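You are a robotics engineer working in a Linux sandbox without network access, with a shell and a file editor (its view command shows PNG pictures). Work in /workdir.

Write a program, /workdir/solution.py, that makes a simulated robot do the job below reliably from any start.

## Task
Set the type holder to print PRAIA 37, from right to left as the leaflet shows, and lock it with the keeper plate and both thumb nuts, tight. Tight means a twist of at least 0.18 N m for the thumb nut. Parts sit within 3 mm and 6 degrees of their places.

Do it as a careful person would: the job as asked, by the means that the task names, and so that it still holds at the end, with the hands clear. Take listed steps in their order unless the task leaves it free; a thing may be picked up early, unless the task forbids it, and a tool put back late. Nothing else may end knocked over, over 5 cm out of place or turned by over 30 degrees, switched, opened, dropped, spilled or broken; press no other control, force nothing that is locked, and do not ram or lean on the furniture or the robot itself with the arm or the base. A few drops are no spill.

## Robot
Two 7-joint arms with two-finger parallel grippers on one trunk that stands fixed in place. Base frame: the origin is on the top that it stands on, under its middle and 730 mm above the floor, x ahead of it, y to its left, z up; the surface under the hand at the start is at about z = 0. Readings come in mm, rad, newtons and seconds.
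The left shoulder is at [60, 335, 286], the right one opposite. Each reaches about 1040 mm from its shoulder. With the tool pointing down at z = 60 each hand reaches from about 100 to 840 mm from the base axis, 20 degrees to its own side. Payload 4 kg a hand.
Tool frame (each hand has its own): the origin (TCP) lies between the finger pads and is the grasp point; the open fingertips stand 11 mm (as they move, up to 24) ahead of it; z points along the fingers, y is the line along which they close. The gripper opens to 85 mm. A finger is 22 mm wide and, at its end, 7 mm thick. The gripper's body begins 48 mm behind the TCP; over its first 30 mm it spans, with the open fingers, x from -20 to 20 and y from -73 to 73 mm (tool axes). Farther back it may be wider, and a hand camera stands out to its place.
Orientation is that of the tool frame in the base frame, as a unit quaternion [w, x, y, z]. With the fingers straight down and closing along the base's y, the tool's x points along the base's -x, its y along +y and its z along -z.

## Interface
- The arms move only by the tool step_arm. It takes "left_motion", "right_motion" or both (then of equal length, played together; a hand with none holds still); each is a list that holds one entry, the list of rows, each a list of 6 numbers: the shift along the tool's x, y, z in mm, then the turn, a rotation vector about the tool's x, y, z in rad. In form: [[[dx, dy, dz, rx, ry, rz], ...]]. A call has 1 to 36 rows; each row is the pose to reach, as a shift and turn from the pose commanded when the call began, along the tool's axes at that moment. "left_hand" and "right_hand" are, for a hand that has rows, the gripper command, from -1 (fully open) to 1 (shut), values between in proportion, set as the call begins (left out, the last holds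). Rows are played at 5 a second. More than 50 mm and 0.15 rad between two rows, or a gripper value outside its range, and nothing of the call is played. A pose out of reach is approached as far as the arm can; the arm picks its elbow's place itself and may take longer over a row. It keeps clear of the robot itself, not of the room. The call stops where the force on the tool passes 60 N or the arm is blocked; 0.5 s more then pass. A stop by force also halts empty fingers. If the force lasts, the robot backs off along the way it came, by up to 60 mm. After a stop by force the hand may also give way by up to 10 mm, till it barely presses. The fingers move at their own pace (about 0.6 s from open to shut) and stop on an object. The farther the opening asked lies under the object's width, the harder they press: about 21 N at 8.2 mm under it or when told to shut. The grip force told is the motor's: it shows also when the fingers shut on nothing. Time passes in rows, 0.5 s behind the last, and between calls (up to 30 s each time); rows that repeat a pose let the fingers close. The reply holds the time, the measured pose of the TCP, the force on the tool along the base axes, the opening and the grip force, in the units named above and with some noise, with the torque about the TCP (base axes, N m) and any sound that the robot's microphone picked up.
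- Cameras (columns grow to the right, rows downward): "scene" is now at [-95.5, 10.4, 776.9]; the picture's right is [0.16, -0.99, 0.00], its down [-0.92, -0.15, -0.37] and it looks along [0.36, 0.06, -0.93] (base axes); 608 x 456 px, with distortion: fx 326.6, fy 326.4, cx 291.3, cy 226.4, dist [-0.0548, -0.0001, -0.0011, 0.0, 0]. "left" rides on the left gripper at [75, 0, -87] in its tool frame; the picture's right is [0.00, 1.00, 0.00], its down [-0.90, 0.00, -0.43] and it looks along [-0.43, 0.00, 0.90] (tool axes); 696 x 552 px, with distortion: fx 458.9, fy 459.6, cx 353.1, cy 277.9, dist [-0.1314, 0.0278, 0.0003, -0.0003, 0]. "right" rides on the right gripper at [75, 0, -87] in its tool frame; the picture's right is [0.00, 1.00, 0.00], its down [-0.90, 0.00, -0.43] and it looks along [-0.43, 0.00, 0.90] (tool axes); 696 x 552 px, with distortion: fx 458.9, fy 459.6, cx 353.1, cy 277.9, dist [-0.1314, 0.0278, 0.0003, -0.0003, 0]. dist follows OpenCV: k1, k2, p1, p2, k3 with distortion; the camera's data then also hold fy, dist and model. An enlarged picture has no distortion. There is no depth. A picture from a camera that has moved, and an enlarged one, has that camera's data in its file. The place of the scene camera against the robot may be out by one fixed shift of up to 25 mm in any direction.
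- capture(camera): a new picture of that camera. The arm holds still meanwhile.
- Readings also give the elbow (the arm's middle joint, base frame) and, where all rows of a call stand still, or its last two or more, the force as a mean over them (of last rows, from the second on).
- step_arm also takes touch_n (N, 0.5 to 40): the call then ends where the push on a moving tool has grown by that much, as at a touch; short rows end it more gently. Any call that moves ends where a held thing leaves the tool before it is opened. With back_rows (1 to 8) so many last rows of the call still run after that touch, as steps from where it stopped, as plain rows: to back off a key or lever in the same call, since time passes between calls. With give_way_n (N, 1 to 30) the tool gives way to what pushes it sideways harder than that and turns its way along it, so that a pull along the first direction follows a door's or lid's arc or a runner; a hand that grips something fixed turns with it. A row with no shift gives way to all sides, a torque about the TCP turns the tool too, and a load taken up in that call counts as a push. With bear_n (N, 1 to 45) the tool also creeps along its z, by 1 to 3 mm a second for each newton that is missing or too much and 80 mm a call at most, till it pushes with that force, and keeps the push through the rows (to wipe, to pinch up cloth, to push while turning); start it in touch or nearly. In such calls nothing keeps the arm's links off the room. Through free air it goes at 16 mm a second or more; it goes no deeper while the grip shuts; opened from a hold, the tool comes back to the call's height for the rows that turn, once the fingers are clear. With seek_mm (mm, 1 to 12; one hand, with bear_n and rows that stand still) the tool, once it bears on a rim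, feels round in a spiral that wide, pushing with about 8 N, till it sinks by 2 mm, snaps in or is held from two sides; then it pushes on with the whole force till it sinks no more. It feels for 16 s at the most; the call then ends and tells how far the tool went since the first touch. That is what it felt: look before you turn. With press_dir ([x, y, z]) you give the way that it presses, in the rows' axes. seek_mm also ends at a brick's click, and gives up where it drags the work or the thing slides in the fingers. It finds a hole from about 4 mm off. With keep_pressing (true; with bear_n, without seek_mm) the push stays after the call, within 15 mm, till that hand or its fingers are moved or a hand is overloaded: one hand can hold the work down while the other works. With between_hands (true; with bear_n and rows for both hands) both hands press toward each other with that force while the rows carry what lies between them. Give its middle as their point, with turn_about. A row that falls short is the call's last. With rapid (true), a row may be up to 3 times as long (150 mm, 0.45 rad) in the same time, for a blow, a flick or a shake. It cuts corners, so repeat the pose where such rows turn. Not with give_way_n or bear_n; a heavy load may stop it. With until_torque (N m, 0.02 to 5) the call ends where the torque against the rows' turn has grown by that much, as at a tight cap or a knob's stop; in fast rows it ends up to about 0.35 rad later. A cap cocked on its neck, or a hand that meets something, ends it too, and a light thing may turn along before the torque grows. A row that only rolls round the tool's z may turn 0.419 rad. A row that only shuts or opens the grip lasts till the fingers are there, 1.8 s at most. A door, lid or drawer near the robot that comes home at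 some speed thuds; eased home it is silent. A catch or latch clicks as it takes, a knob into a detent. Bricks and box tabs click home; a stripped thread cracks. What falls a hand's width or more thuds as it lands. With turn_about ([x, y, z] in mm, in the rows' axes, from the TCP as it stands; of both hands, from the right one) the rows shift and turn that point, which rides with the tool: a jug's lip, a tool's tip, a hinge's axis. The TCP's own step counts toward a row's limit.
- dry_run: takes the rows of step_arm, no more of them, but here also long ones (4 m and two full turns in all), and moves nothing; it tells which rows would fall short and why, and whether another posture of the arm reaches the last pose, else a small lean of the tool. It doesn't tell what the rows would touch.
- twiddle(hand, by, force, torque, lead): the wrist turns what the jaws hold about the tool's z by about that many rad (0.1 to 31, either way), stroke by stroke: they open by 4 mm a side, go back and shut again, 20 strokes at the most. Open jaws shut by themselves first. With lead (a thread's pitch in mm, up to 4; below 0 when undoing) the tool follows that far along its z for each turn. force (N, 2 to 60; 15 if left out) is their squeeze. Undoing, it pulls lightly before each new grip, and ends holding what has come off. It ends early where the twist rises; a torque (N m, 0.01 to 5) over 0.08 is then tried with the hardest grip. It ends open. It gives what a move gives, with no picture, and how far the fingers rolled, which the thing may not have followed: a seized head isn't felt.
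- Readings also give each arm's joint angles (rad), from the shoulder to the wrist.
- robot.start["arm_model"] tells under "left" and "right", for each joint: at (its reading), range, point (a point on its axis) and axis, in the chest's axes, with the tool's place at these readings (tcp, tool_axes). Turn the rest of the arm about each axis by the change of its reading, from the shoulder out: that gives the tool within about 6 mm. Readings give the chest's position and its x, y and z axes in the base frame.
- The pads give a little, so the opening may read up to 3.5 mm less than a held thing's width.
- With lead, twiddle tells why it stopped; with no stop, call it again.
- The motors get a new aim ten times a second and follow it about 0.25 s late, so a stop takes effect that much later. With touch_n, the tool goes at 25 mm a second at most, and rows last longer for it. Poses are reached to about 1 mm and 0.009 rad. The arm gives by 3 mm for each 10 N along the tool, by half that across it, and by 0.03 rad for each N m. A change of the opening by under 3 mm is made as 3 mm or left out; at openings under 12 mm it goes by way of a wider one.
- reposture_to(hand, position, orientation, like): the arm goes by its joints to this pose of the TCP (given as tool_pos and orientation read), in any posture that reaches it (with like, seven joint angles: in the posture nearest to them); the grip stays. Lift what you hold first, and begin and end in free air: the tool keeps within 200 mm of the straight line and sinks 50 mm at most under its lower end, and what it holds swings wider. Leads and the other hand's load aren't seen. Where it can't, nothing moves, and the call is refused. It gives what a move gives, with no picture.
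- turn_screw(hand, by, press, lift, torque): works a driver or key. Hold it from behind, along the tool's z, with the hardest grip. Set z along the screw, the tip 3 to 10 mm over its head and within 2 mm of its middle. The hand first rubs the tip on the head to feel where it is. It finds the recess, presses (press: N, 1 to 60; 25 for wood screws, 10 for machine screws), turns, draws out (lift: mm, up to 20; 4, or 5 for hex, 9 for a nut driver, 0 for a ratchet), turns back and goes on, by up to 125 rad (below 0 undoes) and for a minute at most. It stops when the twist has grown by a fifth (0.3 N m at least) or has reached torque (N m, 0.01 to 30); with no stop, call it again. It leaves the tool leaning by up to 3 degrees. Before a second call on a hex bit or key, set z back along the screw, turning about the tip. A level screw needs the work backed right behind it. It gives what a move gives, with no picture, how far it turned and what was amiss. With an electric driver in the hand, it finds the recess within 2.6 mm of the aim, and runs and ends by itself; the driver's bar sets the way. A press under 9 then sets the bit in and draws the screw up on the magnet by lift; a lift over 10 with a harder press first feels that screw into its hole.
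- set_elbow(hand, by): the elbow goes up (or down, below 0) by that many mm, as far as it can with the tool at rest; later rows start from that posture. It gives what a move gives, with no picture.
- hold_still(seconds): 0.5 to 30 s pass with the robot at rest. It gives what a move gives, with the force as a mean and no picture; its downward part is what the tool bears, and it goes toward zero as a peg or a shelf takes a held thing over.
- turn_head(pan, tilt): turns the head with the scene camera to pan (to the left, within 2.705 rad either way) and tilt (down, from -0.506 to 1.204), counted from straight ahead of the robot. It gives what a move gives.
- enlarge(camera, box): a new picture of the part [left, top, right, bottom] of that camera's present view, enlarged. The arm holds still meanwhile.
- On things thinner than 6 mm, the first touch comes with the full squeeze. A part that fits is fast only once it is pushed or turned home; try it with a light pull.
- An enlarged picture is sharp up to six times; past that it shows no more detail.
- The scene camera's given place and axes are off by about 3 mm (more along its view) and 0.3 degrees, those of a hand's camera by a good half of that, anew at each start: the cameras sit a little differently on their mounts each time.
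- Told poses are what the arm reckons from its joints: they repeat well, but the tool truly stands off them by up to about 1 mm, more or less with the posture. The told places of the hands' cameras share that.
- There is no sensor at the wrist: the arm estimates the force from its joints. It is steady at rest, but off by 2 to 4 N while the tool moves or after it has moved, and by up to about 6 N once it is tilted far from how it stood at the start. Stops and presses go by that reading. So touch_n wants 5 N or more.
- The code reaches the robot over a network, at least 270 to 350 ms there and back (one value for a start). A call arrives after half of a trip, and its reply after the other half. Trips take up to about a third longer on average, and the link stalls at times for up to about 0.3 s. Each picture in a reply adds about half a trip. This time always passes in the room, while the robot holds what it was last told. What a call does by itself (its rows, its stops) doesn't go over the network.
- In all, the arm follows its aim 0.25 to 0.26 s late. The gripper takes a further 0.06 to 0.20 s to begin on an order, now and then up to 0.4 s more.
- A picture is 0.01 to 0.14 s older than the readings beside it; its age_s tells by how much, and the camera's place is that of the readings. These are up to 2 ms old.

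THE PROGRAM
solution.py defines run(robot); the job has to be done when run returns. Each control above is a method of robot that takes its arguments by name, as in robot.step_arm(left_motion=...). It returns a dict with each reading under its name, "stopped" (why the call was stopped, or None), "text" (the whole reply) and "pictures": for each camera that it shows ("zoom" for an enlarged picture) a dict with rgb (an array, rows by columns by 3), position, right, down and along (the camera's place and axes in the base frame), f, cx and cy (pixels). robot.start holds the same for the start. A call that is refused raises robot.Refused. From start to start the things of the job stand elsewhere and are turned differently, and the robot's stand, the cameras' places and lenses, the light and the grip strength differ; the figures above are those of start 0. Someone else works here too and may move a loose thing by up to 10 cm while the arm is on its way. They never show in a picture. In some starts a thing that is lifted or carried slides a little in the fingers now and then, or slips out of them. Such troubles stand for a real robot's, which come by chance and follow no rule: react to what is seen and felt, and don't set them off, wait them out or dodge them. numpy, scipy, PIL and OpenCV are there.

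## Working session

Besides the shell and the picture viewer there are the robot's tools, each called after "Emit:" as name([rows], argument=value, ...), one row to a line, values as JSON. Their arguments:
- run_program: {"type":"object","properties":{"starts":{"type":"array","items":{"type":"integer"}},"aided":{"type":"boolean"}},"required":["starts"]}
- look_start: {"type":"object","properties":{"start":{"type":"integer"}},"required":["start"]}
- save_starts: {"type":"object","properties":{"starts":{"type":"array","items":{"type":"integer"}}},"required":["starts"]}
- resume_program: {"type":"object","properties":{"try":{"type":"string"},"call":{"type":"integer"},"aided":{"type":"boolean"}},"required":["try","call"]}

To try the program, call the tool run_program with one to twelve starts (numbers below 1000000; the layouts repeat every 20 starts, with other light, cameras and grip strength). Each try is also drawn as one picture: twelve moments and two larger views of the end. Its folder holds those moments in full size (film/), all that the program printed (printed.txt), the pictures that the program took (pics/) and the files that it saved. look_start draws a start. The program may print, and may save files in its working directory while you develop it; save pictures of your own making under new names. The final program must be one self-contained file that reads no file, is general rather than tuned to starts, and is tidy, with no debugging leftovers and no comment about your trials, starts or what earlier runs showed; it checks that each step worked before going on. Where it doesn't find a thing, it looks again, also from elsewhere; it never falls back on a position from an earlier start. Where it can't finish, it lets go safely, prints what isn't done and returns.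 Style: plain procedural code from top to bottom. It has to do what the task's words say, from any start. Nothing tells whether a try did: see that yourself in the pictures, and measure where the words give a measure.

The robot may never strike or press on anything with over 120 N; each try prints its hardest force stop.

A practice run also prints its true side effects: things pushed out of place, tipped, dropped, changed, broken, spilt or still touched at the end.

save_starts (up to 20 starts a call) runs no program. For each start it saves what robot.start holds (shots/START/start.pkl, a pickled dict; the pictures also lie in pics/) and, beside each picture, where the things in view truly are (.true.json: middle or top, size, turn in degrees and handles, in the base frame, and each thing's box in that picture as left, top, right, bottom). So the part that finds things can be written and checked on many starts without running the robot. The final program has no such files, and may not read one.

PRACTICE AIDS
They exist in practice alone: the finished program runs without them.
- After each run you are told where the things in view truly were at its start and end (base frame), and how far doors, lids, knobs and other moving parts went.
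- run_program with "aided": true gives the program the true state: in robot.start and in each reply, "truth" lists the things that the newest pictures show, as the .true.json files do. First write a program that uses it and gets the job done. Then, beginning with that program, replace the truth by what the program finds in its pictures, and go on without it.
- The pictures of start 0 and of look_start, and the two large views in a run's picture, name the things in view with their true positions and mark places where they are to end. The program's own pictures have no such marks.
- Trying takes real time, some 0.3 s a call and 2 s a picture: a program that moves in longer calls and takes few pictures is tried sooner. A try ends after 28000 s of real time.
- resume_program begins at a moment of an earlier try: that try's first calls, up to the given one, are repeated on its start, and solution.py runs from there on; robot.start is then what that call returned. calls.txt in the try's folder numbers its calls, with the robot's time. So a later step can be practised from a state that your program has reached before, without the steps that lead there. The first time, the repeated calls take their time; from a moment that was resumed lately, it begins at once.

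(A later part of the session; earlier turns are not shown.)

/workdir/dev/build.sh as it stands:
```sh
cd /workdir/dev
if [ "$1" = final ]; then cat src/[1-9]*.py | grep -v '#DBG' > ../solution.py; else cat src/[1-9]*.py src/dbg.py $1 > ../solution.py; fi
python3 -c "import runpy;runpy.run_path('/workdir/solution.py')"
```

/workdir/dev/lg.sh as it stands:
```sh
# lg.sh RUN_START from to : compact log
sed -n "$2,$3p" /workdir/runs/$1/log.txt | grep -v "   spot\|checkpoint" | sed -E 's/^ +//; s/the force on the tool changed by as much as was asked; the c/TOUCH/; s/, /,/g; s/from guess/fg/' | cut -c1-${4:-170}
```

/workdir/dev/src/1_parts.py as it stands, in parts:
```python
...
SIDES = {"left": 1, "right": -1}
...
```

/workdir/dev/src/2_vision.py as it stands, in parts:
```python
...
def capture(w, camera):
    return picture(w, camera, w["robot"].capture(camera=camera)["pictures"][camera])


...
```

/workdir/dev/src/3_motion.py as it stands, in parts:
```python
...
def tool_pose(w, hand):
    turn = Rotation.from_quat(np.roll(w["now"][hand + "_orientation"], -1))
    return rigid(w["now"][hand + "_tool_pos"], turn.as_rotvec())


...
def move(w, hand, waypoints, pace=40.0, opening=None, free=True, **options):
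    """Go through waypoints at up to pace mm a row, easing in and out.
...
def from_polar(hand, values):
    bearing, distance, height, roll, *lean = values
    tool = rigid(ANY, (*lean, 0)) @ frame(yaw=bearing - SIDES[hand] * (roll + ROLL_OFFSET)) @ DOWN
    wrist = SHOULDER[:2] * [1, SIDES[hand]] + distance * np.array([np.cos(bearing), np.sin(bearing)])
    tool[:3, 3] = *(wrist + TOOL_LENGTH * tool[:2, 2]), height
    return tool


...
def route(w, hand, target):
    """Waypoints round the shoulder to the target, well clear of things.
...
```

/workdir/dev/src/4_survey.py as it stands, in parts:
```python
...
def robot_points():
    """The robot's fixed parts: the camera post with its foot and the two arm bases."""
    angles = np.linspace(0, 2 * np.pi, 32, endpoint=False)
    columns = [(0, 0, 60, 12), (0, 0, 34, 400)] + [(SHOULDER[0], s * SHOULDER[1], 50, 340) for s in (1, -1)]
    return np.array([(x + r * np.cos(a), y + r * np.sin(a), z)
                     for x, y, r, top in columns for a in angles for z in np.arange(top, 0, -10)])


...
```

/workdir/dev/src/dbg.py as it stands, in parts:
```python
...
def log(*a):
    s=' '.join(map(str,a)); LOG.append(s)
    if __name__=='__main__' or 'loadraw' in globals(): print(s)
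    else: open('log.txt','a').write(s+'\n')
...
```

Emit:
run_program(starts=[15,108,3], aided=true)

```text
start 15: the program ran to its end; ended at 13 s after 3 calls; force stops 0; side effects: none; picture: runs/023_start15/film.png
truly, at the start (base frame, mm): type holder middle [376.0, 23.0, 23.0], turned -92.0 degrees; letter p slug middle [99.0, 16.0, 12.0], turned 107.0 degrees; letter r slug middle [112.0, -182.0, 12.0], turned -81.0 degrees; letter a slug middle [113.0, 69.0, 12.0], turned 151.0 degrees; letter i slug middle [197.0, -275.0, 12.0], turned 70.0 degrees; letter a slug middle [292.0, 248.0, 12.0], turned 34.0 degrees; figure three slug middle [223.0, 165.0, 12.0], turned -61.0 degrees; figure seven slug middle [216.0, -147.0, 12.0], turned 53.0 degrees; keeper plate middle [212.0, 24.0, 4.0], turned -108.0 degrees; thumb nut middle [267.0, -135.0, 8.0], turned -60.0 degrees; thumb nut middle [297.0, -241.0, 8.0], turned 141.0 degrees; heel tip middle [310.0, -417.0, 135.0], turned -90.0 degrees; heel lift middle [310.0, -418.0, 126.0], turned -90.0 degrees; heel trim middle [310.0, -418.0, 118.0], turned -90.0 degrees; cracked heel block middle [310.0, -418.0, 101.0], turned -90.0 degrees; lasted sandal middle [310.0, -508.0, 74.0], turned -90.0 degrees
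truly, at the end (base frame, mm): type holder middle [376.0, 23.0, 23.0], turned -92.0 degrees; letter p slug middle [99.0, 16.0, 12.0], turned 107.0 degrees; letter r slug middle [112.0, -182.0, 12.0], turned -81.0 degrees; letter a slug middle [113.0, 69.0, 12.0], turned 151.0 degrees; letter i slug middle [197.0, -275.0, 12.0], turned 70.0 degrees; letter a slug middle [292.0, 248.0, 12.0], turned 34.0 degrees; figure three slug middle [223.0, 165.0, 12.0], turned -61.0 degrees; figure seven slug middle [216.0, -147.0, 12.0], turned 53.0 degrees; keeper plate middle [212.0, 24.0, 4.0], turned -108.0 degrees; thumb nut middle [267.0, -135.0, 8.0], turned -60.0 degrees; thumb nut middle [297.0, -241.0, 8.0], turned 141.0 degrees; foil die leaflet middle [581.0, 199.0, 133.0], turned -90.0 degrees; lasted sandal middle [310.0, -508.0, 74.0], turned -90.0 degrees; scrap tray middle [270.0, -745.0, 15.0], turned -90.0 degrees; heel tip middle [310.0, -417.0, 135.0], turned -90.0 degrees; heel lift middle [310.0, -418.0, 126.0], turned -90.0 degrees
start r 0.0 [ 413. -353.  280.] [-2.24 -0.76 -1.32  1.77 -0.73  1.59 -2.15] [236. -93. 586.]
elbow r 3.8 [ 413. -354.  280.] [-2.93 -0.16 -2.74  1.78 -0.06  1.21 -2.93] [ 124. -299.  701.]
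park False r 8.0 [ 226. -609.  275.] [-3.06 -0.48 -1.49  1.86 -0.49  1.34  0.01] [ 258. -302.  656.]
repost r 12.7 [  82. -640.  260.] [-1.69  0.07 -0.2   1.95  0.02  1.12  0.48] [  51. -358.  706.]

start 108: the program ran to its end; ended at 17 s after 3 calls; force stops 0; side effects: none; picture: runs/023_start108/film.png
truly, at the start (base frame, mm): type holder middle [343.0, -55.0, 23.0], turned 91.0 degrees; letter p slug middle [177.0, 129.0, 12.0], turned -149.0 degrees; letter r slug middle [451.0, -162.0, 12.0], turned 168.0 degrees; letter a slug middle [142.0, -126.0, 12.0], turned -134.0 degrees; letter i slug middle [364.0, -321.0, 12.0], turned -156.0 degrees; letter a slug middle [249.0, 110.0, 12.0], turned -49.0 degrees; figure three slug middle [132.0, -73.0, 12.0], turned -34.0 degrees; figure seven slug middle [191.0, -315.0, 12.0], turned 174.0 degrees; keeper plate middle [209.0, -89.0, 4.0], turned -88.0 degrees; thumb nut middle [339.0, -217.0, 8.0], turned -68.0 degrees; thumb nut middle [417.0, -232.0, 8.0], turned -9.0 degrees; heel tip middle [310.0, -467.0, 135.0], turned -90.0 degrees; heel lift middle [310.0, -468.0, 126.0], turned -90.0 degrees; heel trim middle [310.0, -468.0, 118.0], turned -90.0 degrees; cracked heel block middle [310.0, -468.0, 101.0], turned -90.0 degrees; foil die leaflet middle [547.0, 156.0, 133.0], turned -88.0 degrees
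truly, at the end (base frame, mm): type holder middle [343.0, -55.0, 23.0], turned 91.0 degrees; letter p slug middle [177.0, 129.0, 12.0], turned -149.0 degrees; letter r slug middle [451.0, -162.0, 12.0], turned 168.0 degrees; letter a slug middle [142.0, -126.0, 12.0], turned -134.0 degrees; letter i slug middle [364.0, -321.0, 12.0], turned -156.0 degrees; letter a slug middle [249.0, 110.0, 12.0], turned -49.0 degrees; figure three slug middle [132.0, -73.0, 12.0], turned -34.0 degrees; figure seven slug middle [191.0, -315.0, 12.0], turned 174.0 degrees; keeper plate middle [209.0, -89.0, 4.0], turned -88.0 degrees; thumb nut middle [339.0, -217.0, 8.0], turned -68.0 degrees; thumb nut middle [417.0, -232.0, 8.0], turned -9.0 degrees; foil die leaflet middle [547.0, 156.0, 133.0], turned -88.0 degrees; lasted sandal middle [310.0, -558.0, 74.0], turned -90.0 degrees; heel tip middle [310.0, -467.0, 135.0], turned -90.0 degrees; heel lift middle [310.0, -468.0, 126.0], turned -90.0 degrees; heel trim middle [310.0, -468.0, 118.0], turned -90.0 degrees
start r 0.0 [ 378. -390.  315.] [ 1.86 -0.77  1.17  1.81  0.7   1.66  2.4 ] [ 151. -605.  591.]
elbow r 2.4 [ 378. -390.  315.] [ 1.6  -0.24  1.57  1.81  0.24  1.34  3.06] [  74. -422.  696.]
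park True r 9.6 [  82. -639.  261.] [ 0.69 -0.07  2.21  1.98  0.06  1.12  0.49] [  51. -357.  706.]
repost r 16.6 [  82. -640.  260.] [ 0.71 -0.07  2.23  1.98  0.06  1.12  0.49] [  51. -359.  706.]

start 3: the program ran to its end; ended at 11 s after 3 calls; force stops 0; side effects: none; picture: runs/023_start3/film.png
truly, at the start (base frame, mm): type holder middle [422.0, 17.0, 23.0], turned -99.0 degrees; letter p slug middle [223.0, 184.0, 12.0], turned 96.0 degrees; letter r slug middle [242.0, -315.0, 12.0], turned 58.0 degrees; letter a slug middle [127.0, 101.0, 12.0], turned 36.0 degrees; letter i slug middle [278.0, -137.0, 12.0], turned -162.0 degrees; letter a slug middle [195.0, -70.0, 12.0], turned 174.0 degrees; figure three slug middle [226.0, -147.0, 12.0], turned -128.0 degrees; figure seven slug middle [255.0, -229.0, 12.0], turned -169.0 degrees; keeper plate middle [275.0, -3.0, 4.0], turned -90.0 degrees; thumb nut middle [391.0, -229.0, 8.0], turned 90.0 degrees; thumb nut middle [457.0, -232.0, 8.0], turned -94.0 degrees; heel tip middle [360.0, -418.0, 135.0], turned -90.0 degrees; heel lift middle [360.0, -418.0, 126.0], turned -90.0 degrees; heel trim middle [360.0, -418.0, 118.0], turned -90.0 degrees; cracked heel block middle [360.0, -418.0, 101.0], turned -90.0 degrees; lasted sandal middle [360.0, -508.0, 74.0], turned -90.0 degrees
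truly, at the end (base frame, mm): type holder middle [422.0, 17.0, 23.0], turned -99.0 degrees; letter p slug middle [223.0, 184.0, 12.0], turned 96.0 degrees; letter r slug middle [242.0, -315.0, 12.0], turned 58.0 degrees; letter a slug middle [127.0, 101.0, 12.0], turned 36.0 degrees; letter i slug middle [278.0, -137.0, 12.0], turned -162.0 degrees; letter a slug middle [195.0, -70.0, 12.0], turned 174.0 degrees; figure three slug middle [226.0, -147.0, 12.0], turned -128.0 degrees; figure seven slug middle [255.0, -229.0, 12.0], turned -169.0 degrees; keeper plate middle [275.0, -3.0, 4.0], turned -90.0 degrees; thumb nut middle [391.0, -229.0, 8.0], turned 90.0 degrees; thumb nut middle [457.0, -232.0, 8.0], turned -94.0 degrees; foil die leaflet middle [634.0, 198.0, 133.0], turned -90.0 degrees; heel leaflet middle [629.0, -248.0, 133.0], turned -90.0 degrees; lasted sandal middle [360.0, -508.0, 74.0], turned -90.0 degrees; scrap tray middle [320.0, -745.0, 15.0], turned -90.0 degrees; figure four slug middle [400.0, 165.0, 12.0], turned -90.0 degrees
start r 0.0 [ 422. -342.  254.] [ 1.    0.49  1.51  1.86 -0.51  1.29 -2.49] [ 179. -164.  654.]
elbow r 3.3 [ 422. -342.  254.] [ 0.17  0.19  0.25  1.83 -0.05  1.13 -3.05] [ 139. -322.  699.]
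park True r 8.0 [  82. -639.  260.] [-2.37  0.14 -0.96  1.93  0.13  1.13  0.36] [  14. -363.  703.]
repost r 11.1 [  82. -639.  260.] [-1.7   0.07 -0.21  1.95  0.02  1.12  0.48] [  51. -357.  706.]
```

View /workdir/runs/023_start108/film.png

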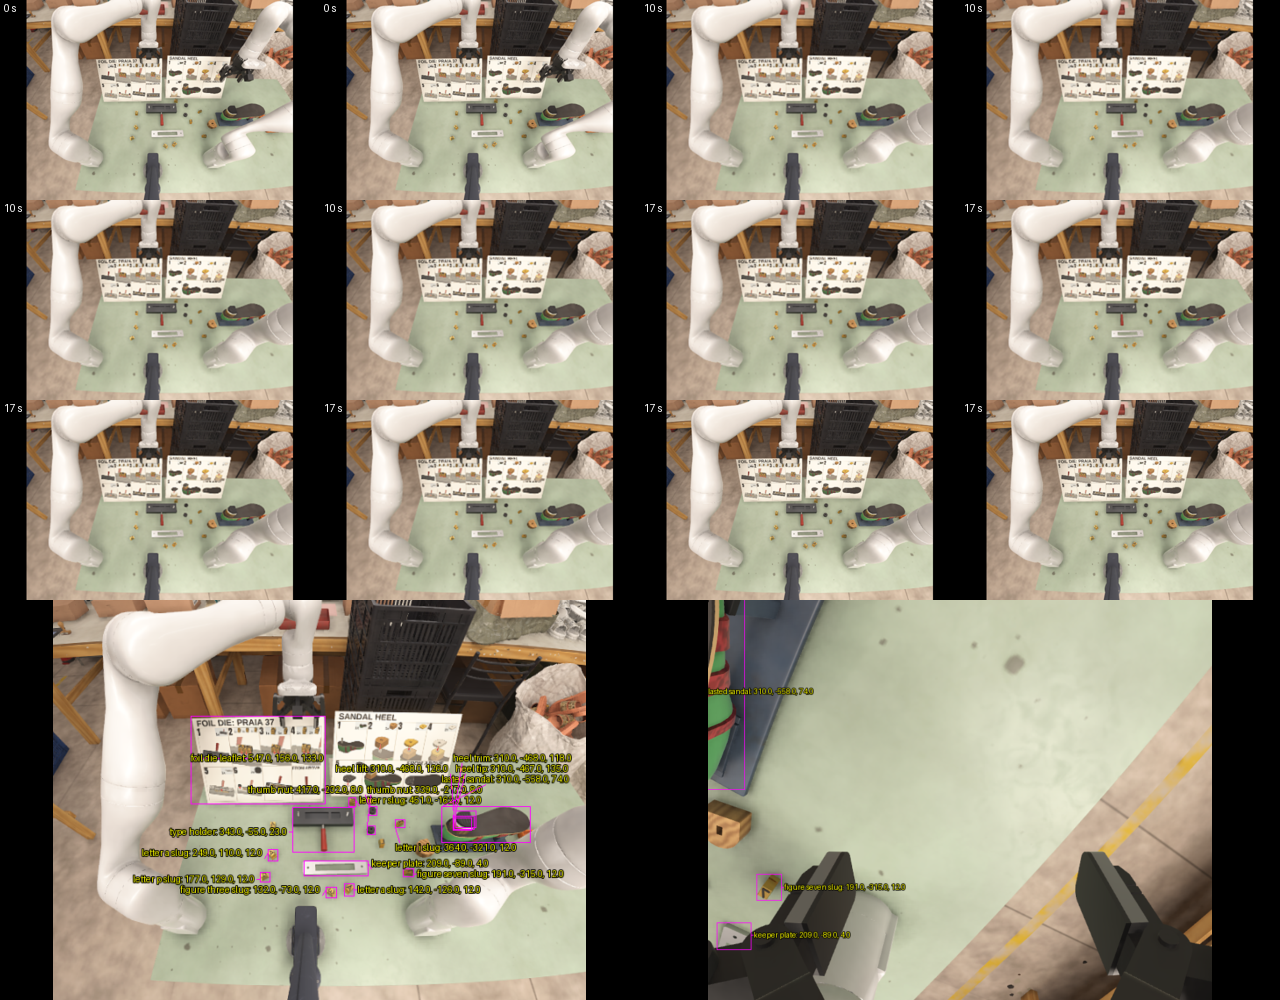

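```bash
cd /workdir; cat > dev/x5.py <<'E'

def run(robot):
    w = {"robot": robot, "now": dict(robot.start), "things": [], "clutter": robot_points(), "working": set(SIDES)}
    w["aim"] = {hand: tool_pose(w, hand) for hand in SIDES}
    def st(tag,hand):
        n=w["now"]; log(tag,hand[0],n["clock"],np.round(n[hand+"_tool_pos"]),np.round(n[hand+"_joint angles"],2),np.round(n[hand+"_elbow"]))
    for hand in SIDES:
        st("start",hand)
        target = from_polar(hand, (SIDES[hand] * 1.5, 370, 260, 0, 0, 0))
        ok=move(w, hand, route(w, hand, target), 48); st(f"park {ok}",hand)
        q=np.roll(Rotation.from_matrix(target[:3,:3]).as_quat(),1)
        for k in range(2):
          try:
            r=robot.reposture_to(hand=hand,position=target[:3,3].tolist(),orientation=q.tolist(),like=[-1.5,0.2,0,1.8,0,1.1,0])
            w["now"].update(r); st("repost",hand); log([l for l in r["text"].split("\n") if not l.startswith(("left_","right_","chest","head","clock"))])
          except robot.Refused as e: log("refused",e)
E
bash dev/build.sh x5.py
```

```text
(no output)
```

Emit:
run_program(starts=[15,108,122], aided=true)

```text
start 15: the program ran to its end; ended at 21 s after 6 calls; force stops 0; side effects: none; picture: runs/024_start15/film.png
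truly, at the start (base frame, mm): type holder middle [376.0, 23.0, 23.0], turned -92.0 degrees; letter p slug middle [99.0, 16.0, 12.0], turned 107.0 degrees; letter r slug middle [112.0, -182.0, 12.0], turned -81.0 degrees; letter a slug middle [113.0, 69.0, 12.0], turned 151.0 degrees; letter i slug middle [197.0, -275.0, 12.0], turned 70.0 degrees; letter a slug middle [292.0, 248.0, 12.0], turned 34.0 degrees; figure three slug middle [223.0, 165.0, 12.0], turned -61.0 degrees; figure seven slug middle [216.0, -147.0, 12.0], turned 53.0 degrees; keeper plate middle [212.0, 24.0, 4.0], turned -108.0 degrees; thumb nut middle [267.0, -135.0, 8.0], turned -60.0 degrees; thumb nut middle [297.0, -241.0, 8.0], turned 141.0 degrees; heel tip middle [310.0, -417.0, 135.0], turned -90.0 degrees; heel lift middle [310.0, -418.0, 126.0], turned -90.0 degrees; heel trim middle [310.0, -418.0, 118.0], turned -90.0 degrees; cracked heel block middle [310.0, -418.0, 101.0], turned -90.0 degrees; lasted sandal middle [310.0, -508.0, 74.0], turned -90.0 degrees
truly, at the end (base frame, mm): type holder middle [376.0, 23.0, 23.0], turned -92.0 degrees; letter p slug middle [99.0, 16.0, 12.0], turned 107.0 degrees; letter r slug middle [112.0, -182.0, 12.0], turned -81.0 degrees; letter a slug middle [113.0, 69.0, 12.0], turned 151.0 degrees; letter i slug middle [197.0, -275.0, 12.0], turned 70.0 degrees; letter a slug middle [292.0, 248.0, 12.0], turned 34.0 degrees; figure three slug middle [223.0, 165.0, 12.0], turned -61.0 degrees; figure seven slug middle [216.0, -147.0, 12.0], turned 53.0 degrees; keeper plate middle [212.0, 24.0, 4.0], turned -108.0 degrees; thumb nut middle [267.0, -135.0, 8.0], turned -60.0 degrees; thumb nut middle [297.0, -241.0, 8.0], turned 141.0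 degrees; scrap tray middle [270.0, -745.0, 15.0], turned -90.0 degrees; lasted sandal middle [310.0, -508.0, 74.0], turned -90.0 degrees; heeling cradle middle [310.0, -505.0, 48.0], turned -90.0 degrees; heel tip middle [310.0, -417.0, 135.0], turned -90.0 degrees; heel lift middle [310.0, -418.0, 126.0], turned -90.0 degrees

start 108: the program ran to its end; ended at 27 s after 6 calls; force stops 0; side effects: none; picture: runs/024_start108/film.png
truly, at the start (base frame, mm): type holder middle [343.0, -55.0, 23.0], turned 91.0 degrees; letter p slug middle [177.0, 129.0, 12.0], turned -149.0 degrees; letter r slug middle [451.0, -162.0, 12.0], turned 168.0 degrees; letter a slug middle [142.0, -126.0, 12.0], turned -134.0 degrees; letter i slug middle [364.0, -321.0, 12.0], turned -156.0 degrees; letter a slug middle [249.0, 110.0, 12.0], turned -49.0 degrees; figure three slug middle [132.0, -73.0, 12.0], turned -34.0 degrees; figure seven slug middle [191.0, -315.0, 12.0], turned 174.0 degrees; keeper plate middle [209.0, -89.0, 4.0], turned -88.0 degrees; thumb nut middle [339.0, -217.0, 8.0], turned -68.0 degrees; thumb nut middle [417.0, -232.0, 8.0], turned -9.0 degrees; heel tip middle [310.0, -467.0, 135.0], turned -90.0 degrees; heel lift middle [310.0, -468.0, 126.0], turned -90.0 degrees; heel trim middle [310.0, -468.0, 118.0], turned -90.0 degrees; cracked heel block middle [310.0, -468.0, 101.0], turned -90.0 degrees; foil die leaflet middle [547.0, 156.0, 133.0], turned -88.0 degrees
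truly, at the end (base frame, mm): type holder middle [343.0, -55.0, 23.0], turned 91.0 degrees; letter p slug middle [177.0, 129.0, 12.0], turned -149.0 degrees; letter r slug middle [451.0, -162.0, 12.0], turned 168.0 degrees; letter a slug middle [142.0, -126.0, 12.0], turned -134.0 degrees; letter i slug middle [364.0, -321.0, 12.0], turned -156.0 degrees; letter a slug middle [249.0, 110.0, 12.0], turned -49.0 degrees; figure three slug middle [132.0, -73.0, 12.0], turned -34.0 degrees; figure seven slug middle [191.0, -315.0, 12.0], turned 174.0 degrees; keeper plate middle [209.0, -89.0, 4.0], turned -88.0 degrees; thumb nut middle [339.0, -217.0, 8.0], turned -68.0 degrees; thumb nut middle [417.0, -232.0, 8.0], turned -9.0 degrees; lasted sandal middle [310.0, -558.0, 74.0], turned -90.0 degrees; scrap tray middle [270.0, -795.0, 15.0], turned -90.0 degrees; heel tip middle [310.0, -467.0, 135.0], turned -90.0 degrees; heel lift middle [310.0, -468.0, 126.0], turned -90.0 degrees; heel trim middle [310.0, -468.0, 118.0], turned -90.0 degrees

start 122: the program ran to its end; ended at 27 s after 6 calls; force stops 0; side effects: none; picture: runs/024_start122/film.png
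truly, at the start (base frame, mm): type holder middle [323.0, -2.0, 23.0], turned 5.0 degrees; letter p slug middle [299.0, 171.0, 12.0], turned 94.0 degrees; letter r slug middle [322.0, -136.0, 12.0], turned 106.0 degrees; letter a slug middle [207.0, 128.0, 12.0], turned 91.0 degrees; letter i slug middle [248.0, -220.0, 12.0], turned 165.0 degrees; letter a slug middle [262.0, 135.0, 12.0], turned 85.0 degrees; figure three slug middle [359.0, 244.0, 12.0], turned 73.0 degrees; figure seven slug middle [385.0, -166.0, 12.0], turned 149.0 degrees; keeper plate middle [126.0, -166.0, 4.0], turned 93.0 degrees; thumb nut middle [304.0, -190.0, 8.0], turned -5.0 degrees; thumb nut middle [438.0, -288.0, 8.0], turned -83.0 degrees; foil die leaflet middle [553.0, 171.0, 133.0], turned -89.0 degrees; heel tip middle [310.0, -467.0, 135.0], turned -90.0 degrees; heel lift middle [310.0, -467.0, 126.0], turned -90.0 degrees; heel trim middle [310.0, -467.0, 118.0], turned -90.0 degrees; cracked heel block middle [310.0, -468.0, 101.0], turned -90.0 degrees
truly, at the end (base frame, mm): type holder middle [323.0, -2.0, 23.0], turned 5.0 degrees; letter p slug middle [299.0, 171.0, 12.0], turned 94.0 degrees; letter r slug middle [322.0, -136.0, 12.0], turned 106.0 degrees; letter a slug middle [207.0, 128.0, 12.0], turned 91.0 degrees; letter i slug middle [248.0, -220.0, 12.0], turned 165.0 degrees; letter a slug middle [262.0, 135.0, 12.0], turned 85.0 degrees; figure three slug middle [359.0, 244.0, 12.0], turned 73.0 degrees; figure seven slug middle [385.0, -166.0, 12.0], turned 149.0 degrees; keeper plate middle [126.0, -166.0, 4.0], turned 93.0 degrees; thumb nut middle [304.0, -190.0, 8.0], turned -5.0 degrees; thumb nut middle [438.0, -288.0, 8.0], turned -83.0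 degrees; lasted sandal middle [310.0, -558.0, 74.0], turned -90.0 degrees; scrap tray middle [270.0, -795.0, 15.0], turned -90.0 degrees; heel tip middle [310.0, -467.0, 135.0], turned -90.0 degrees; heel lift middle [310.0, -467.0, 126.0], turned -90.0 degrees; heel trim middle [310.0, -467.0, 118.0], turned -90.0 degrees
```

```bash
cd /workdir; for s in 15 108 122; do grep -v "^      >" runs/024_start$s/log.txt | cut -c1-260; echo; done
```

```text
start l 0.0 [540.  62. 320.] [ 0.27  0.65 -0.53  0.98  0.31  1.58  2.44] [304. 270. 623.]
park True l 7.2 [ 86. 699. 261.] [-1.03  0.21  0.58  1.81 -0.13  1.16  0.65] [101. 411. 697.]
repost l 10.0 [ 86. 699. 260.] [-1.57  0.21 -0.09  1.79  0.02  1.15  0.48] [ 54. 415. 698.]
[]
repost l 11.1 [ 86. 699. 260.] [-1.57  0.21 -0.08  1.79  0.02  1.15  0.48] [ 54. 415. 698.]
[]
start r 11.1 [ 413. -353.  280.] [-2.24 -0.76 -1.32  1.77 -0.73  1.59 -2.15] [236. -93. 586.]
park False r 15.0 [ 290. -612.  277.] [-3.06 -0.66 -1.46  1.76 -0.66  1.48 -0.22] [ 320. -298.  615.]
repost r 19.9 [  86. -699.  260.] [-1.61  0.21 -0.13  1.79  0.03  1.15  0.47] [  51. -415.  698.]
[]
repost r 20.9 [  86. -699.  260.] [-1.61  0.2  -0.13  1.79  0.03  1.15  0.47] [  51. -414.  698.]
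[]

start l 0.0 [543.  24. 287.] [ 0.42  0.68 -0.31  0.97  0.19  1.51  2.46] [303. 227. 614.]
park True l 7.1 [ 85. 698. 259.] [-0.82  0.24  0.85  1.82 -0.2   1.17  0.74] [127. 413. 693.]
repost l 10.7 [ 86. 699. 260.] [-1.57  0.2  -0.08  1.79  0.01  1.15  0.49] [ 55. 413. 698.]
[]
repost l 11.9 [ 86. 699. 260.] [-1.57  0.2  -0.07  1.79  0.01  1.15  0.49] [ 55. 413. 698.]
[]
start r 11.9 [ 378. -390.  315.] [ 1.86 -0.77  1.17  1.81  0.7   1.66  2.4 ] [ 151. -605.  591.]
park True r 19.1 [  86. -699.  260.] [ 0.77 -0.32  2.08  1.82  0.3   1.18  0.22] [ -20. -428.  687.]
repost r 26.1 [  86. -699.  260.] [-1.57  0.2  -0.08  1.79  0.02  1.15  0.48] [  55. -413.  698.]
[]
repost r 27.1 [  86. -699.  260.] [-1.57  0.2  -0.08  1.79  0.02  1.15  0.48] [  55. -413.  698.]
[]

start l 0.0 [536.  84. 324.] [ 0.24  0.6  -0.48  1.03  0.27  1.57  2.49] [290. 279. 634.]
park True l 7.1 [ 86. 699. 260.] [-0.99  0.22  0.63  1.81 -0.14  1.16  0.67] [106. 413. 696.]
repost l 10.2 [ 86. 699. 260.] [-1.59  0.2  -0.1   1.79  0.02  1.15  0.48] [ 53. 414. 698.]
[]
repost l 11.3 [ 86. 699. 260.] [-1.59  0.2  -0.1   1.79  0.02  1.15  0.48] [ 53. 414. 698.]
[]
start r 11.3 [ 376. -265.  339.] [ 2.1  -0.55  1.29  1.75  0.52  1.56  2.27] [ 176. -509.  649.]
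park True r 18.5 [  85. -698.  261.] [ 0.87 -0.26  2.26  1.82  0.22  1.16  0.31] [   5. -419.  694.]
repost r 25.8 [  86. -699.  260.] [-1.56  0.2  -0.07  1.79  0.02  1.15  0.48] [  56. -414.  698.]
[]
repost r 26.8 [  86. -699.  260.] [-1.56  0.2  -0.07  1.79  0.02  1.15  0.48] [  56. -414.  698.]
[]
```

```bash
cd /workdir; for s in 13 16 31 48; do echo == $s; grep -E "^pick|STOP|LOST|outline|dry run|TEXT" runs/021_start$s/log.txt | grep -v "twist at the wrist" | sed -E 's/ +> //; s/ F \[[^]]*\]//; s/TEXT.*/SHORT/; s/polar.*//; s/the force on the tool changed by as much.*/TOUCH/; s/the held thing left.*/LEFT/' | cut -c1-130; done | grep -v "^pick .* flaw 0.00 direct True" 
```

```text
== 13
   dry run: right hand would fall short: row 14 (row 14: the arm would meet the robot's body; short by 17.0 mm and 0.0 rad; anothe
pick A right cost 0.68 width 20.0 flaw 0.31 direct False 
t643.9 l n13 [7] at [375.5, 58.7, 79.9] err [0.1, 0.3, 11.4] o 26.4 g 27.2 j7 0.188 STOP TOUCH
t649.4 l n9 [7] at [374.9, 58.4, 70.5] err [-0.5, -0.0, 2.0] o 26.4 g 26.8 j7 0.183 STOP TOUCH
== 16
   dry run: right hand would fall short: row 10, 11, 12, 13, 14 (row 10: joint 6, 7 at its end (1 is at the shoulder); short by 5.
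pick P right cost 0.47 width 15.0 flaw 0.21 direct False 
   dry run: left hand would fall short: row 19, 20, 21, 22, 23, 24 (row 19: joint 7 at its end (1 is at the shoulder); short by 23
   dry run: left hand would fall short: row 8, 9, 10, 11, 14 (row 8: joint 7 at its end (1 is at the shoulder); short by 4.0 mm an
pick R left cost 0.74 width 20.0 flaw 0.36 direct False 
t174.6 r n4 [] at [243.9, -151.5, 65.6] err [0.4, 0.4, -0.1] o 0.0 g 21.7 j7 -2.211 STOP LEFT
LOST
t241.6 r n14 [] at [350.3, -18.4, 110.4] err [-25.7, -73.5, 19.0] o 0.0 g 21.5 j7 0.492 STOP LEFT
LOST
   outline A quality 0.84 middle [261.6 -23.7  14. ] tilt 56 z [-0.83 -0.05  0.56] x [-0.56 -0.03 -0.83] low -0.6
pick A left cost 2.00 width 20.0 flaw 0.91 direct False 
t322.9 l n7 [7] at [225.2, 190.3, 35.0] err [-0.2, 0.0, 1.5] o 20.1 g 27.8 j7 0.239 STOP TOUCH
t380.1 r n13 [] at [362.0, -44.8, 110.7] err [-13.6, -103.2, 19.8] o 0.0 g 21.0 j7 0.232 STOP LEFT
LOST
   outline I quality 0.77 middle [ 326.9 -152.7    5.9] tilt 90 z [0.65 0.76 0.01] x [-0. -0.  1.] low -0.2
pick I left cost 0.57 width 25.6 flaw 0.51 direct False 
LOST
   outline I quality 0.81 middle [ 249.  -139.7    5.8] tilt 89 z [0.66 0.75 0.01] x [-0.02 -0.    1.  ] low -0.6
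pick I left cost 3.07 width 20.0 flaw 1.57 direct False 
t519.0 l n27 [] at [247.8, -158.4, 61.4] err [0.4, 1.1, -0.3] o 0.0 g 22.7 j7 -0.37 STOP LEFT
LOST
   outline I quality 0.85 middle [ 272.1 -205.3   11.9] tilt 100 z [ 0.85 -0.49 -0.18] x [ 0.5   0.87 -0.01] low -0.3
   dry run: right hand would fall short: row 22 (row 22: joint 6, 7 at its end (1 is at the shoulder); short by 1.0 mm and 0.122 r
   dry run: right hand would fall short: row 22, 23 (row 22: joint 6, 7 at its end (1 is at the shoulder); short by 3.0 mm and 0.2
   dry run: right hand would fall short: row 23, 24 (row 23: joint 6, 7 at its end (1 is at the shoulder); short by 2.0 mm and 0.2
pick I right cost 3.02 width 12.0 flaw 0.24 direct False 
t593.9 r n27 [] at [404.0, -172.7, 86.3] err [5.0, -7.0, 33.0] o 12.2 g 28.0 j7 1.244 STOP the arm was blocked (upper arm on somet
t597.9 r n34 [7] at [411.1, -178.4, 65.2] err [7.1, -5.7, 42.0] o 12.2 g 27.4 j7 1.278 STOP the arm was blocked (upper arm on some
LOST
   outline I quality 0.79 middle [ 434.6 -171.     5.4] tilt 90 z [ 0.9   0.43 -0.  ] x [-0.01  0.02  1.  ] low -0.8
pick I left cost 0.83 width 25.6 flaw 0.76 direct False 
   outline I quality 0.82 middle [ 413.6 -118.8    6. ] tilt 89 z [0.91 0.42 0.02] x [-0.01 -0.02  1.  ] low -0.4
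pick I left cost 1.43 width 25.6 flaw 1.26 direct False 
LOST
   outline I quality 0.79 middle [ 253.2 -144.6    6. ] tilt 90 z [0.91 0.42 0.01] x [ 0.    0.01 -1.  ] low -0.2
pick I left cost 3.29 width 20.0 flaw 1.57 direct False 
t807.2 l n4 [] at [233.3, -181.1, 66.3] err [-0.1, 0.0, 0.9] o 0.0 g 22.3 j7 -0.796 STOP LEFT
LOST
   outline I quality 0.82 middle [ 228.  -183.7    6.3] tilt 89 z [-0.71  0.71  0.02] x [0.03 0.01 1.  ] low -0.2
pick I left cost 0.97 width 25.6 flaw 0.25 direct False 
LOST
   outline I quality 0.83 middle [ 236.4 -197.2    5.8] tilt 90 z [-0.27  0.96 -0.01] x [0.   0.01 1.  ] low -0.3
   dry run: right hand would fall short: row 18, 19, 20, 21, 22 (row 18: the arm would meet the robot's body; short by 2.0 mm and 
   dry run: right hand would fall short: row 17, 18, 19, 20, 21, 22, 23 (row 17: the arm would meet the robot's body; short by 3.0
pick I right cost 3.02 width 20.0 flaw 1.04 direct False 
t942.3 r n7 [7] at [400.3, -169.2, 32.2] err [-0.2, 0.2, 2.1] o 20.1 g 28.2 j7 1.241 STOP TOUCH
pick 3 right cost 0.59 width 15.8 flaw 0.21 direct False 
t1157.1 l n13 [7] at [384.3, -62.8, 71.1] err [-0.2, -0.4, 2.7] o 26.2 g 28.4 j7 0.948 STOP TOUCH
t1385.9 r n13 [7] at [373.4, 106.0, 79.3] err [0.3, -0.7, 11.6] o 26.2 g 27.5 j7 -0.061 STOP TOUCH
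t1391.3 r n9 [7] at [372.6, 106.0, 70.1] err [-0.5, -0.7, 2.4] o 26.2 g 28.0 j7 -0.075 STOP TOUCH
== 31
pick 7 right cost 0.50 width 14.2 flaw 0.21 direct False 
t620.9 r n13 [7] at [327.8, 95.9, 79.6] err [0.2, -0.3, 11.3] o 26.4 g 25.1 j7 0.325 STOP TOUCH
t626.5 r n9 [7] at [327.6, 95.5, 70.6] err [-0.0, -0.7, 2.3] o 26.4 g 25.0 j7 0.328 STOP TOUCH
== 48
   dry run: right hand would fall short: row 12, 13, 14 (row 12: the arm would meet the robot's body; short by 78.0 mm and 0.244 r
pick P right cost 0.66 width 20.0 flaw 0.40 direct False 
   dry run: right hand would fall short: row 19, 20, 21, 22 (row 19: joint 6, 7 at its end (1 is at the shoulder); short by 13.0 m
pick A left cost 1.15 width 18.0 flaw 0.21 direct False 
t278.8 l n7 [7] at [273.3, 87.3, 32.0] err [0.3, -0.2, 2.5] o 18.0 g 40.9 j7 0.222 STOP TOUCH
t371.8 l n34 [0.32] at [182.5, -308.7, 212.4] err [7.2, 3.6, 129.1] o 29.2 g 0.0 j7 -1.218  SHORT
t396.5 l n34 [0.32] at [180.4, -309.5, 211.4] err [5.1, 2.8, 128.1] o 29.2 g 0.0 j7 -1.201  SHORT
   dry run: left hand would fall short: row 25, 26, 27 (row 25: joint 7 at its end (1 is at the shoulder); short by 1.0 mm and 1.6
pick 7 left cost 0.88 width 14.2 flaw 0.22 direct False 
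t535.6 l n13 [7] at [388.1, 28.8, 81.0] err [-0.0, 0.0, 12.2] o 26.4 g 40.6 j7 0.532 STOP TOUCH
t540.2 l n9 [7] at [388.9, 28.1, 81.2] err [0.8, -0.7, 12.4] o 26.4 g 41.5 j7 0.527 STOP TOUCH
t545.6 l n9 [7] at [388.4, 29.3, 80.4] err [0.3, 0.5, 11.6] o 26.4 g 40.7 j7 0.527 STOP TOUCH
t553.0 l n9 [7] at [388.0, 29.4, 71.2] err [-0.1, 0.6, 2.4] o 26.4 g 41.3 j7 0.529 STOP TOUCH
t778.8 l n13 [7] at [389.3, -139.9, 81.0] err [-0.4, -0.5, 13.0] o 26.4 g 41.0 j7 0.358 STOP TOUCH
t784.1 l n10 [7] at [389.4, -138.5, 71.1] err [-0.3, 0.9, 3.1] o 26.4 g 40.6 j7 0.354 STOP TOUCH
```

```bash
cd /workdir; n=$(grep -n "t593.9" runs/021_start16/log.txt | cut -d: -f1); bash dev/lg.sh 021_start16 $((n-8)) $((n+5)) 220; grep -n " 593.9" runs/021_start16/calls.txt;  n=$(grep -n "t942.3" runs/021_start16/log.txt | cut -d: -f1); bash dev/lg.sh 021_start16 $((n-9)) $((n)) 220; grep -l "blocked" runs/*/log.txt
```

```text
dry run: right hand would fall short: row 23,24 (row 23: joint 6,7 at its end (1 is at the shoulder); short by 2.0 mm and 0.279 rad; another posture of the arm reaches the last pose)
pick I right cost 3.02 width 12.0 flaw 0.24 direct False polar [0.05,399.44,27.65,-1.07,0.34,0.61] to [-0.14,478.82,23.12,1.74,0.91,0.53]
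> t580.0 r n18 [0.51] at [283.8,-211.1,82.9] err [0.0,0.8,0.3] F [0.1,-0.5,-0.2] o 20.9 g 0.0 j7 -1.019  
> t581.7 r n3 [12,0.51] at [283.6,-211.8,61.3] err [-0.2,0.1,0.4] F [0.3,-1.3,-0.2] o 20.9 g 0.1 j7 -1.012  
> t584.3 r n9 [8] at [283.9,-212.1,27.7] err [0.1,-0.2,0.1] F [1.0,-1.1,-0.2] o 20.9 g 0.1 j7 -1.014  
> t585.7 r n2 [1.0] at [284.0,-212.0,27.8] err [0.2,-0.0,0.1] F [1.9,-0.9,-0.4] o 12.2 g 27.7 j7 -1.021  
> t587.5 r n5 [] at [283.7,-212.0,57.9] err [-0.1,-0.0,0.2] F [-0.7,-2.2,-0.8] o 12.2 g 27.5 j7 -1.016  
put down at [390.00 -150.00 0.00 | 0.0 0.0 -149.80]
> t593.9 r n27 [] at [404.0,-172.7,86.3] err [5.0,-7.0,33.0] F [-0.1,-2.0,-1.2] o 12.2 g 28.0 j7 1.244 STOP the arm was blocked (upper arm on something outside); the co 
> t597.9 r n34 [7] at [411.1,-178.4,65.2] err [7.1,-5.7,42.0] F [-1.0,-1.8,-0.7] o 12.2 g 27.4 j7 1.278 STOP the arm was blocked (upper arm on something outside); the co 
> t599.0 r n1 [] at [411.1,-178.3,65.4] err [0.0,0.1,-0.5] F [-1.6,-1.1,-1.5] o 12.2 g 28.0 j7 1.278  
> t600.4 r n2 [0.51] at [411.5,-177.3,65.7] err [0.4,1.1,-0.2] F [-0.6,-1.3,-1.1] o 21.3 g 0.0 j7 1.279  
> t602.8 r n8 [0.51] at [434.9,-220.7,74.5] err [-1.4,1.9,-2.2] F [-0.3,-2.2,-0.3] o 21.3 g 0.1 j7 1.382  
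LOST
306:306 593.9 s step_arm
pick I right cost 3.02 width 20.0 flaw 1.04 direct False polar [1.24,364.81,27.46,0.11,-0.68,-0.18] to [-0.11,455.45,31.08,1.67,0.77,0.41]
> t925.4 r n28 [0.32] at [229.9,-178.6,83.2] err [-1.7,0.8,0.7] F [-1.4,-1.2,1.6] o 29.3 g 0.1 j7 -0.408  
> t927.7 r n5 [12,0.32] at [231.0,-178.8,45.5] err [-0.6,0.6,0.1] F [0.7,0.5,2.1] o 29.3 g 0.0 j7 -0.459  
> t929.7 r n6 [8] at [231.7,-179.1,27.8] err [0.1,0.3,0.3] F [1.1,-1.5,0.4] o 29.3 g 0.1 j7 -0.48  
> t931.3 r n2 [1.0] at [231.6,-178.8,27.7] err [-0.1,0.4,0.1] F [1.2,-1.4,0.4] o 20.1 g 28.0 j7 -0.48  
> t932.9 r n4 [] at [231.4,-178.6,57.6] err [-0.3,0.6,-0.0] F [0.2,-1.9,1.0] o 20.1 g 27.8 j7 -0.443  
put down at [390.00 -150.00 0.00 | 0.0 0.0 -61.71]
> t937.7 r n19 [] at [399.8,-168.9,61.7] err [-0.6,0.5,0.1] F [-1.0,-2.1,-1.2] o 20.1 g 28.0 j7 1.197  
> t940.0 r n7 [8] at [400.6,-169.4,39.9] err [0.2,0.0,0.3] F [-1.6,-1.0,-2.3] o 20.1 g 27.6 j7 1.23  
> t942.3 r n7 [7] at [400.3,-169.2,32.2] err [-0.2,0.2,2.1] F [0.8,-1.5,1.1] o 20.1 g 28.2 j7 1.241 STOP TOUCH 
runs/021_start16/log.txt
```

```bash
cd /workdir; cat > solution.py <<'E'
def run(robot):
    print({k:v for k,v in robot.start.items() if k.startswith(("right_j","right_el","right_tool","right_or","stopped"))})
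    robot.turn_head(pan=-0.5,tilt=0.9)
    robot.capture(camera="scene")
E
```

```text
(no output)
```

Emit:
resume_program(try="021_start16", call=306)

```text
start 16: the program ran to its end; ended at 596 s after 2 calls; force stops 0; side effects: wj slug is still touched; wj lasted is still touched; picture: runs/025_start16/film.png
truly, at the start (base frame, mm): type holder middle [424.0, 25.0, 23.0], turned -86.0 degrees; letter p slug middle [218.0, 207.0, 12.0], turned -2.0 degrees; letter r slug middle [233.0, -246.0, 12.0], turned 110.0 degrees; letter a slug middle [383.0, 216.0, 12.0], turned -107.0 degrees; letter i slug middle [325.0, -158.0, 12.0], turned 126.0 degrees; letter a slug middle [306.0, -113.0, 12.0], turned -11.0 degrees; figure three slug middle [268.0, 234.0, 12.0], turned 125.0 degrees; figure seven slug middle [204.0, -35.0, 12.0], turned 48.0 degrees; keeper plate middle [265.0, 20.0, 4.0], turned -85.0 degrees; thumb nut middle [456.0, -129.0, 8.0], turned 22.0 degrees; thumb nut middle [453.0, -250.0, 8.0], turned 15.0 degrees; heel tip middle [360.0, -418.0, 135.0], turned -90.0 degrees; heel lift middle [360.0, -418.0, 126.0], turned -90.0 degrees; heel trim middle [360.0, -418.0, 118.0], turned -90.0 degrees; cracked heel block middle [360.0, -418.0, 101.0], turned -90.0 degrees; foil die leaflet middle [635.0, 196.0, 133.0], turned -91.0 degrees
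truly, at the end (base frame, mm): type holder middle [424.0, 25.0, 23.0], turned -86.0 degrees; letter p slug middle [382.0, -31.0, 26.0], turned -86.0 degrees; letter r slug middle [381.0, -16.0, 26.0], turned -86.0 degrees; letter a slug middle [380.0, 2.0, 26.0], turned -86.0 degrees; letter i slug middle [396.0, -158.0, 74.0], turned -150.0 degrees; letter a slug middle [210.0, 180.0, 12.0], turned -147.0 degrees; figure three slug middle [268.0, 234.0, 12.0], turned 125.0 degrees; figure seven slug middle [204.0, -35.0, 12.0], turned 48.0 degrees; keeper plate middle [262.0, 21.0, 4.0], turned -86.0 degrees; thumb nut middle [456.0, -129.0, 8.0], turned 22.0 degrees; letter l slug middle [340.0, -195.0, 12.0], turned -90.0 degrees; new heel block middle [319.0, -328.0, 13.0], turned -78.0 degrees; heel leaflet middle [629.0, -248.0, 133.0], turned -90.0 degrees; cracked heel block middle [358.0, -417.0, 101.0], turned -89.0 degrees; heel trim middle [358.0, -417.0, 118.0], turned -90.0 degrees; heel lift middle [358.0, -417.0, 126.0], turned -90.0 degrees
{'stopped': 'stopped in row 27 (right hand): the arm was blocked (upper arm on something outside); the commanded pose is now the measured one', 'right_tool_pos': [404.2, -172.9, 86.2], 'right_orientation': [-0.416, 0.438, 0.759, 0.245], 'right_joint angles': [-0.812, 1.806, -1.705, 1.717, 0.845, 1.365, 1.244], 'right_elbow': [333.0, -637.0, 194.1], 'stopped in row 27 (right hand)': 'the arm was blocked (upper arm on something outside); the commanded pose is now the measured one'}
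```

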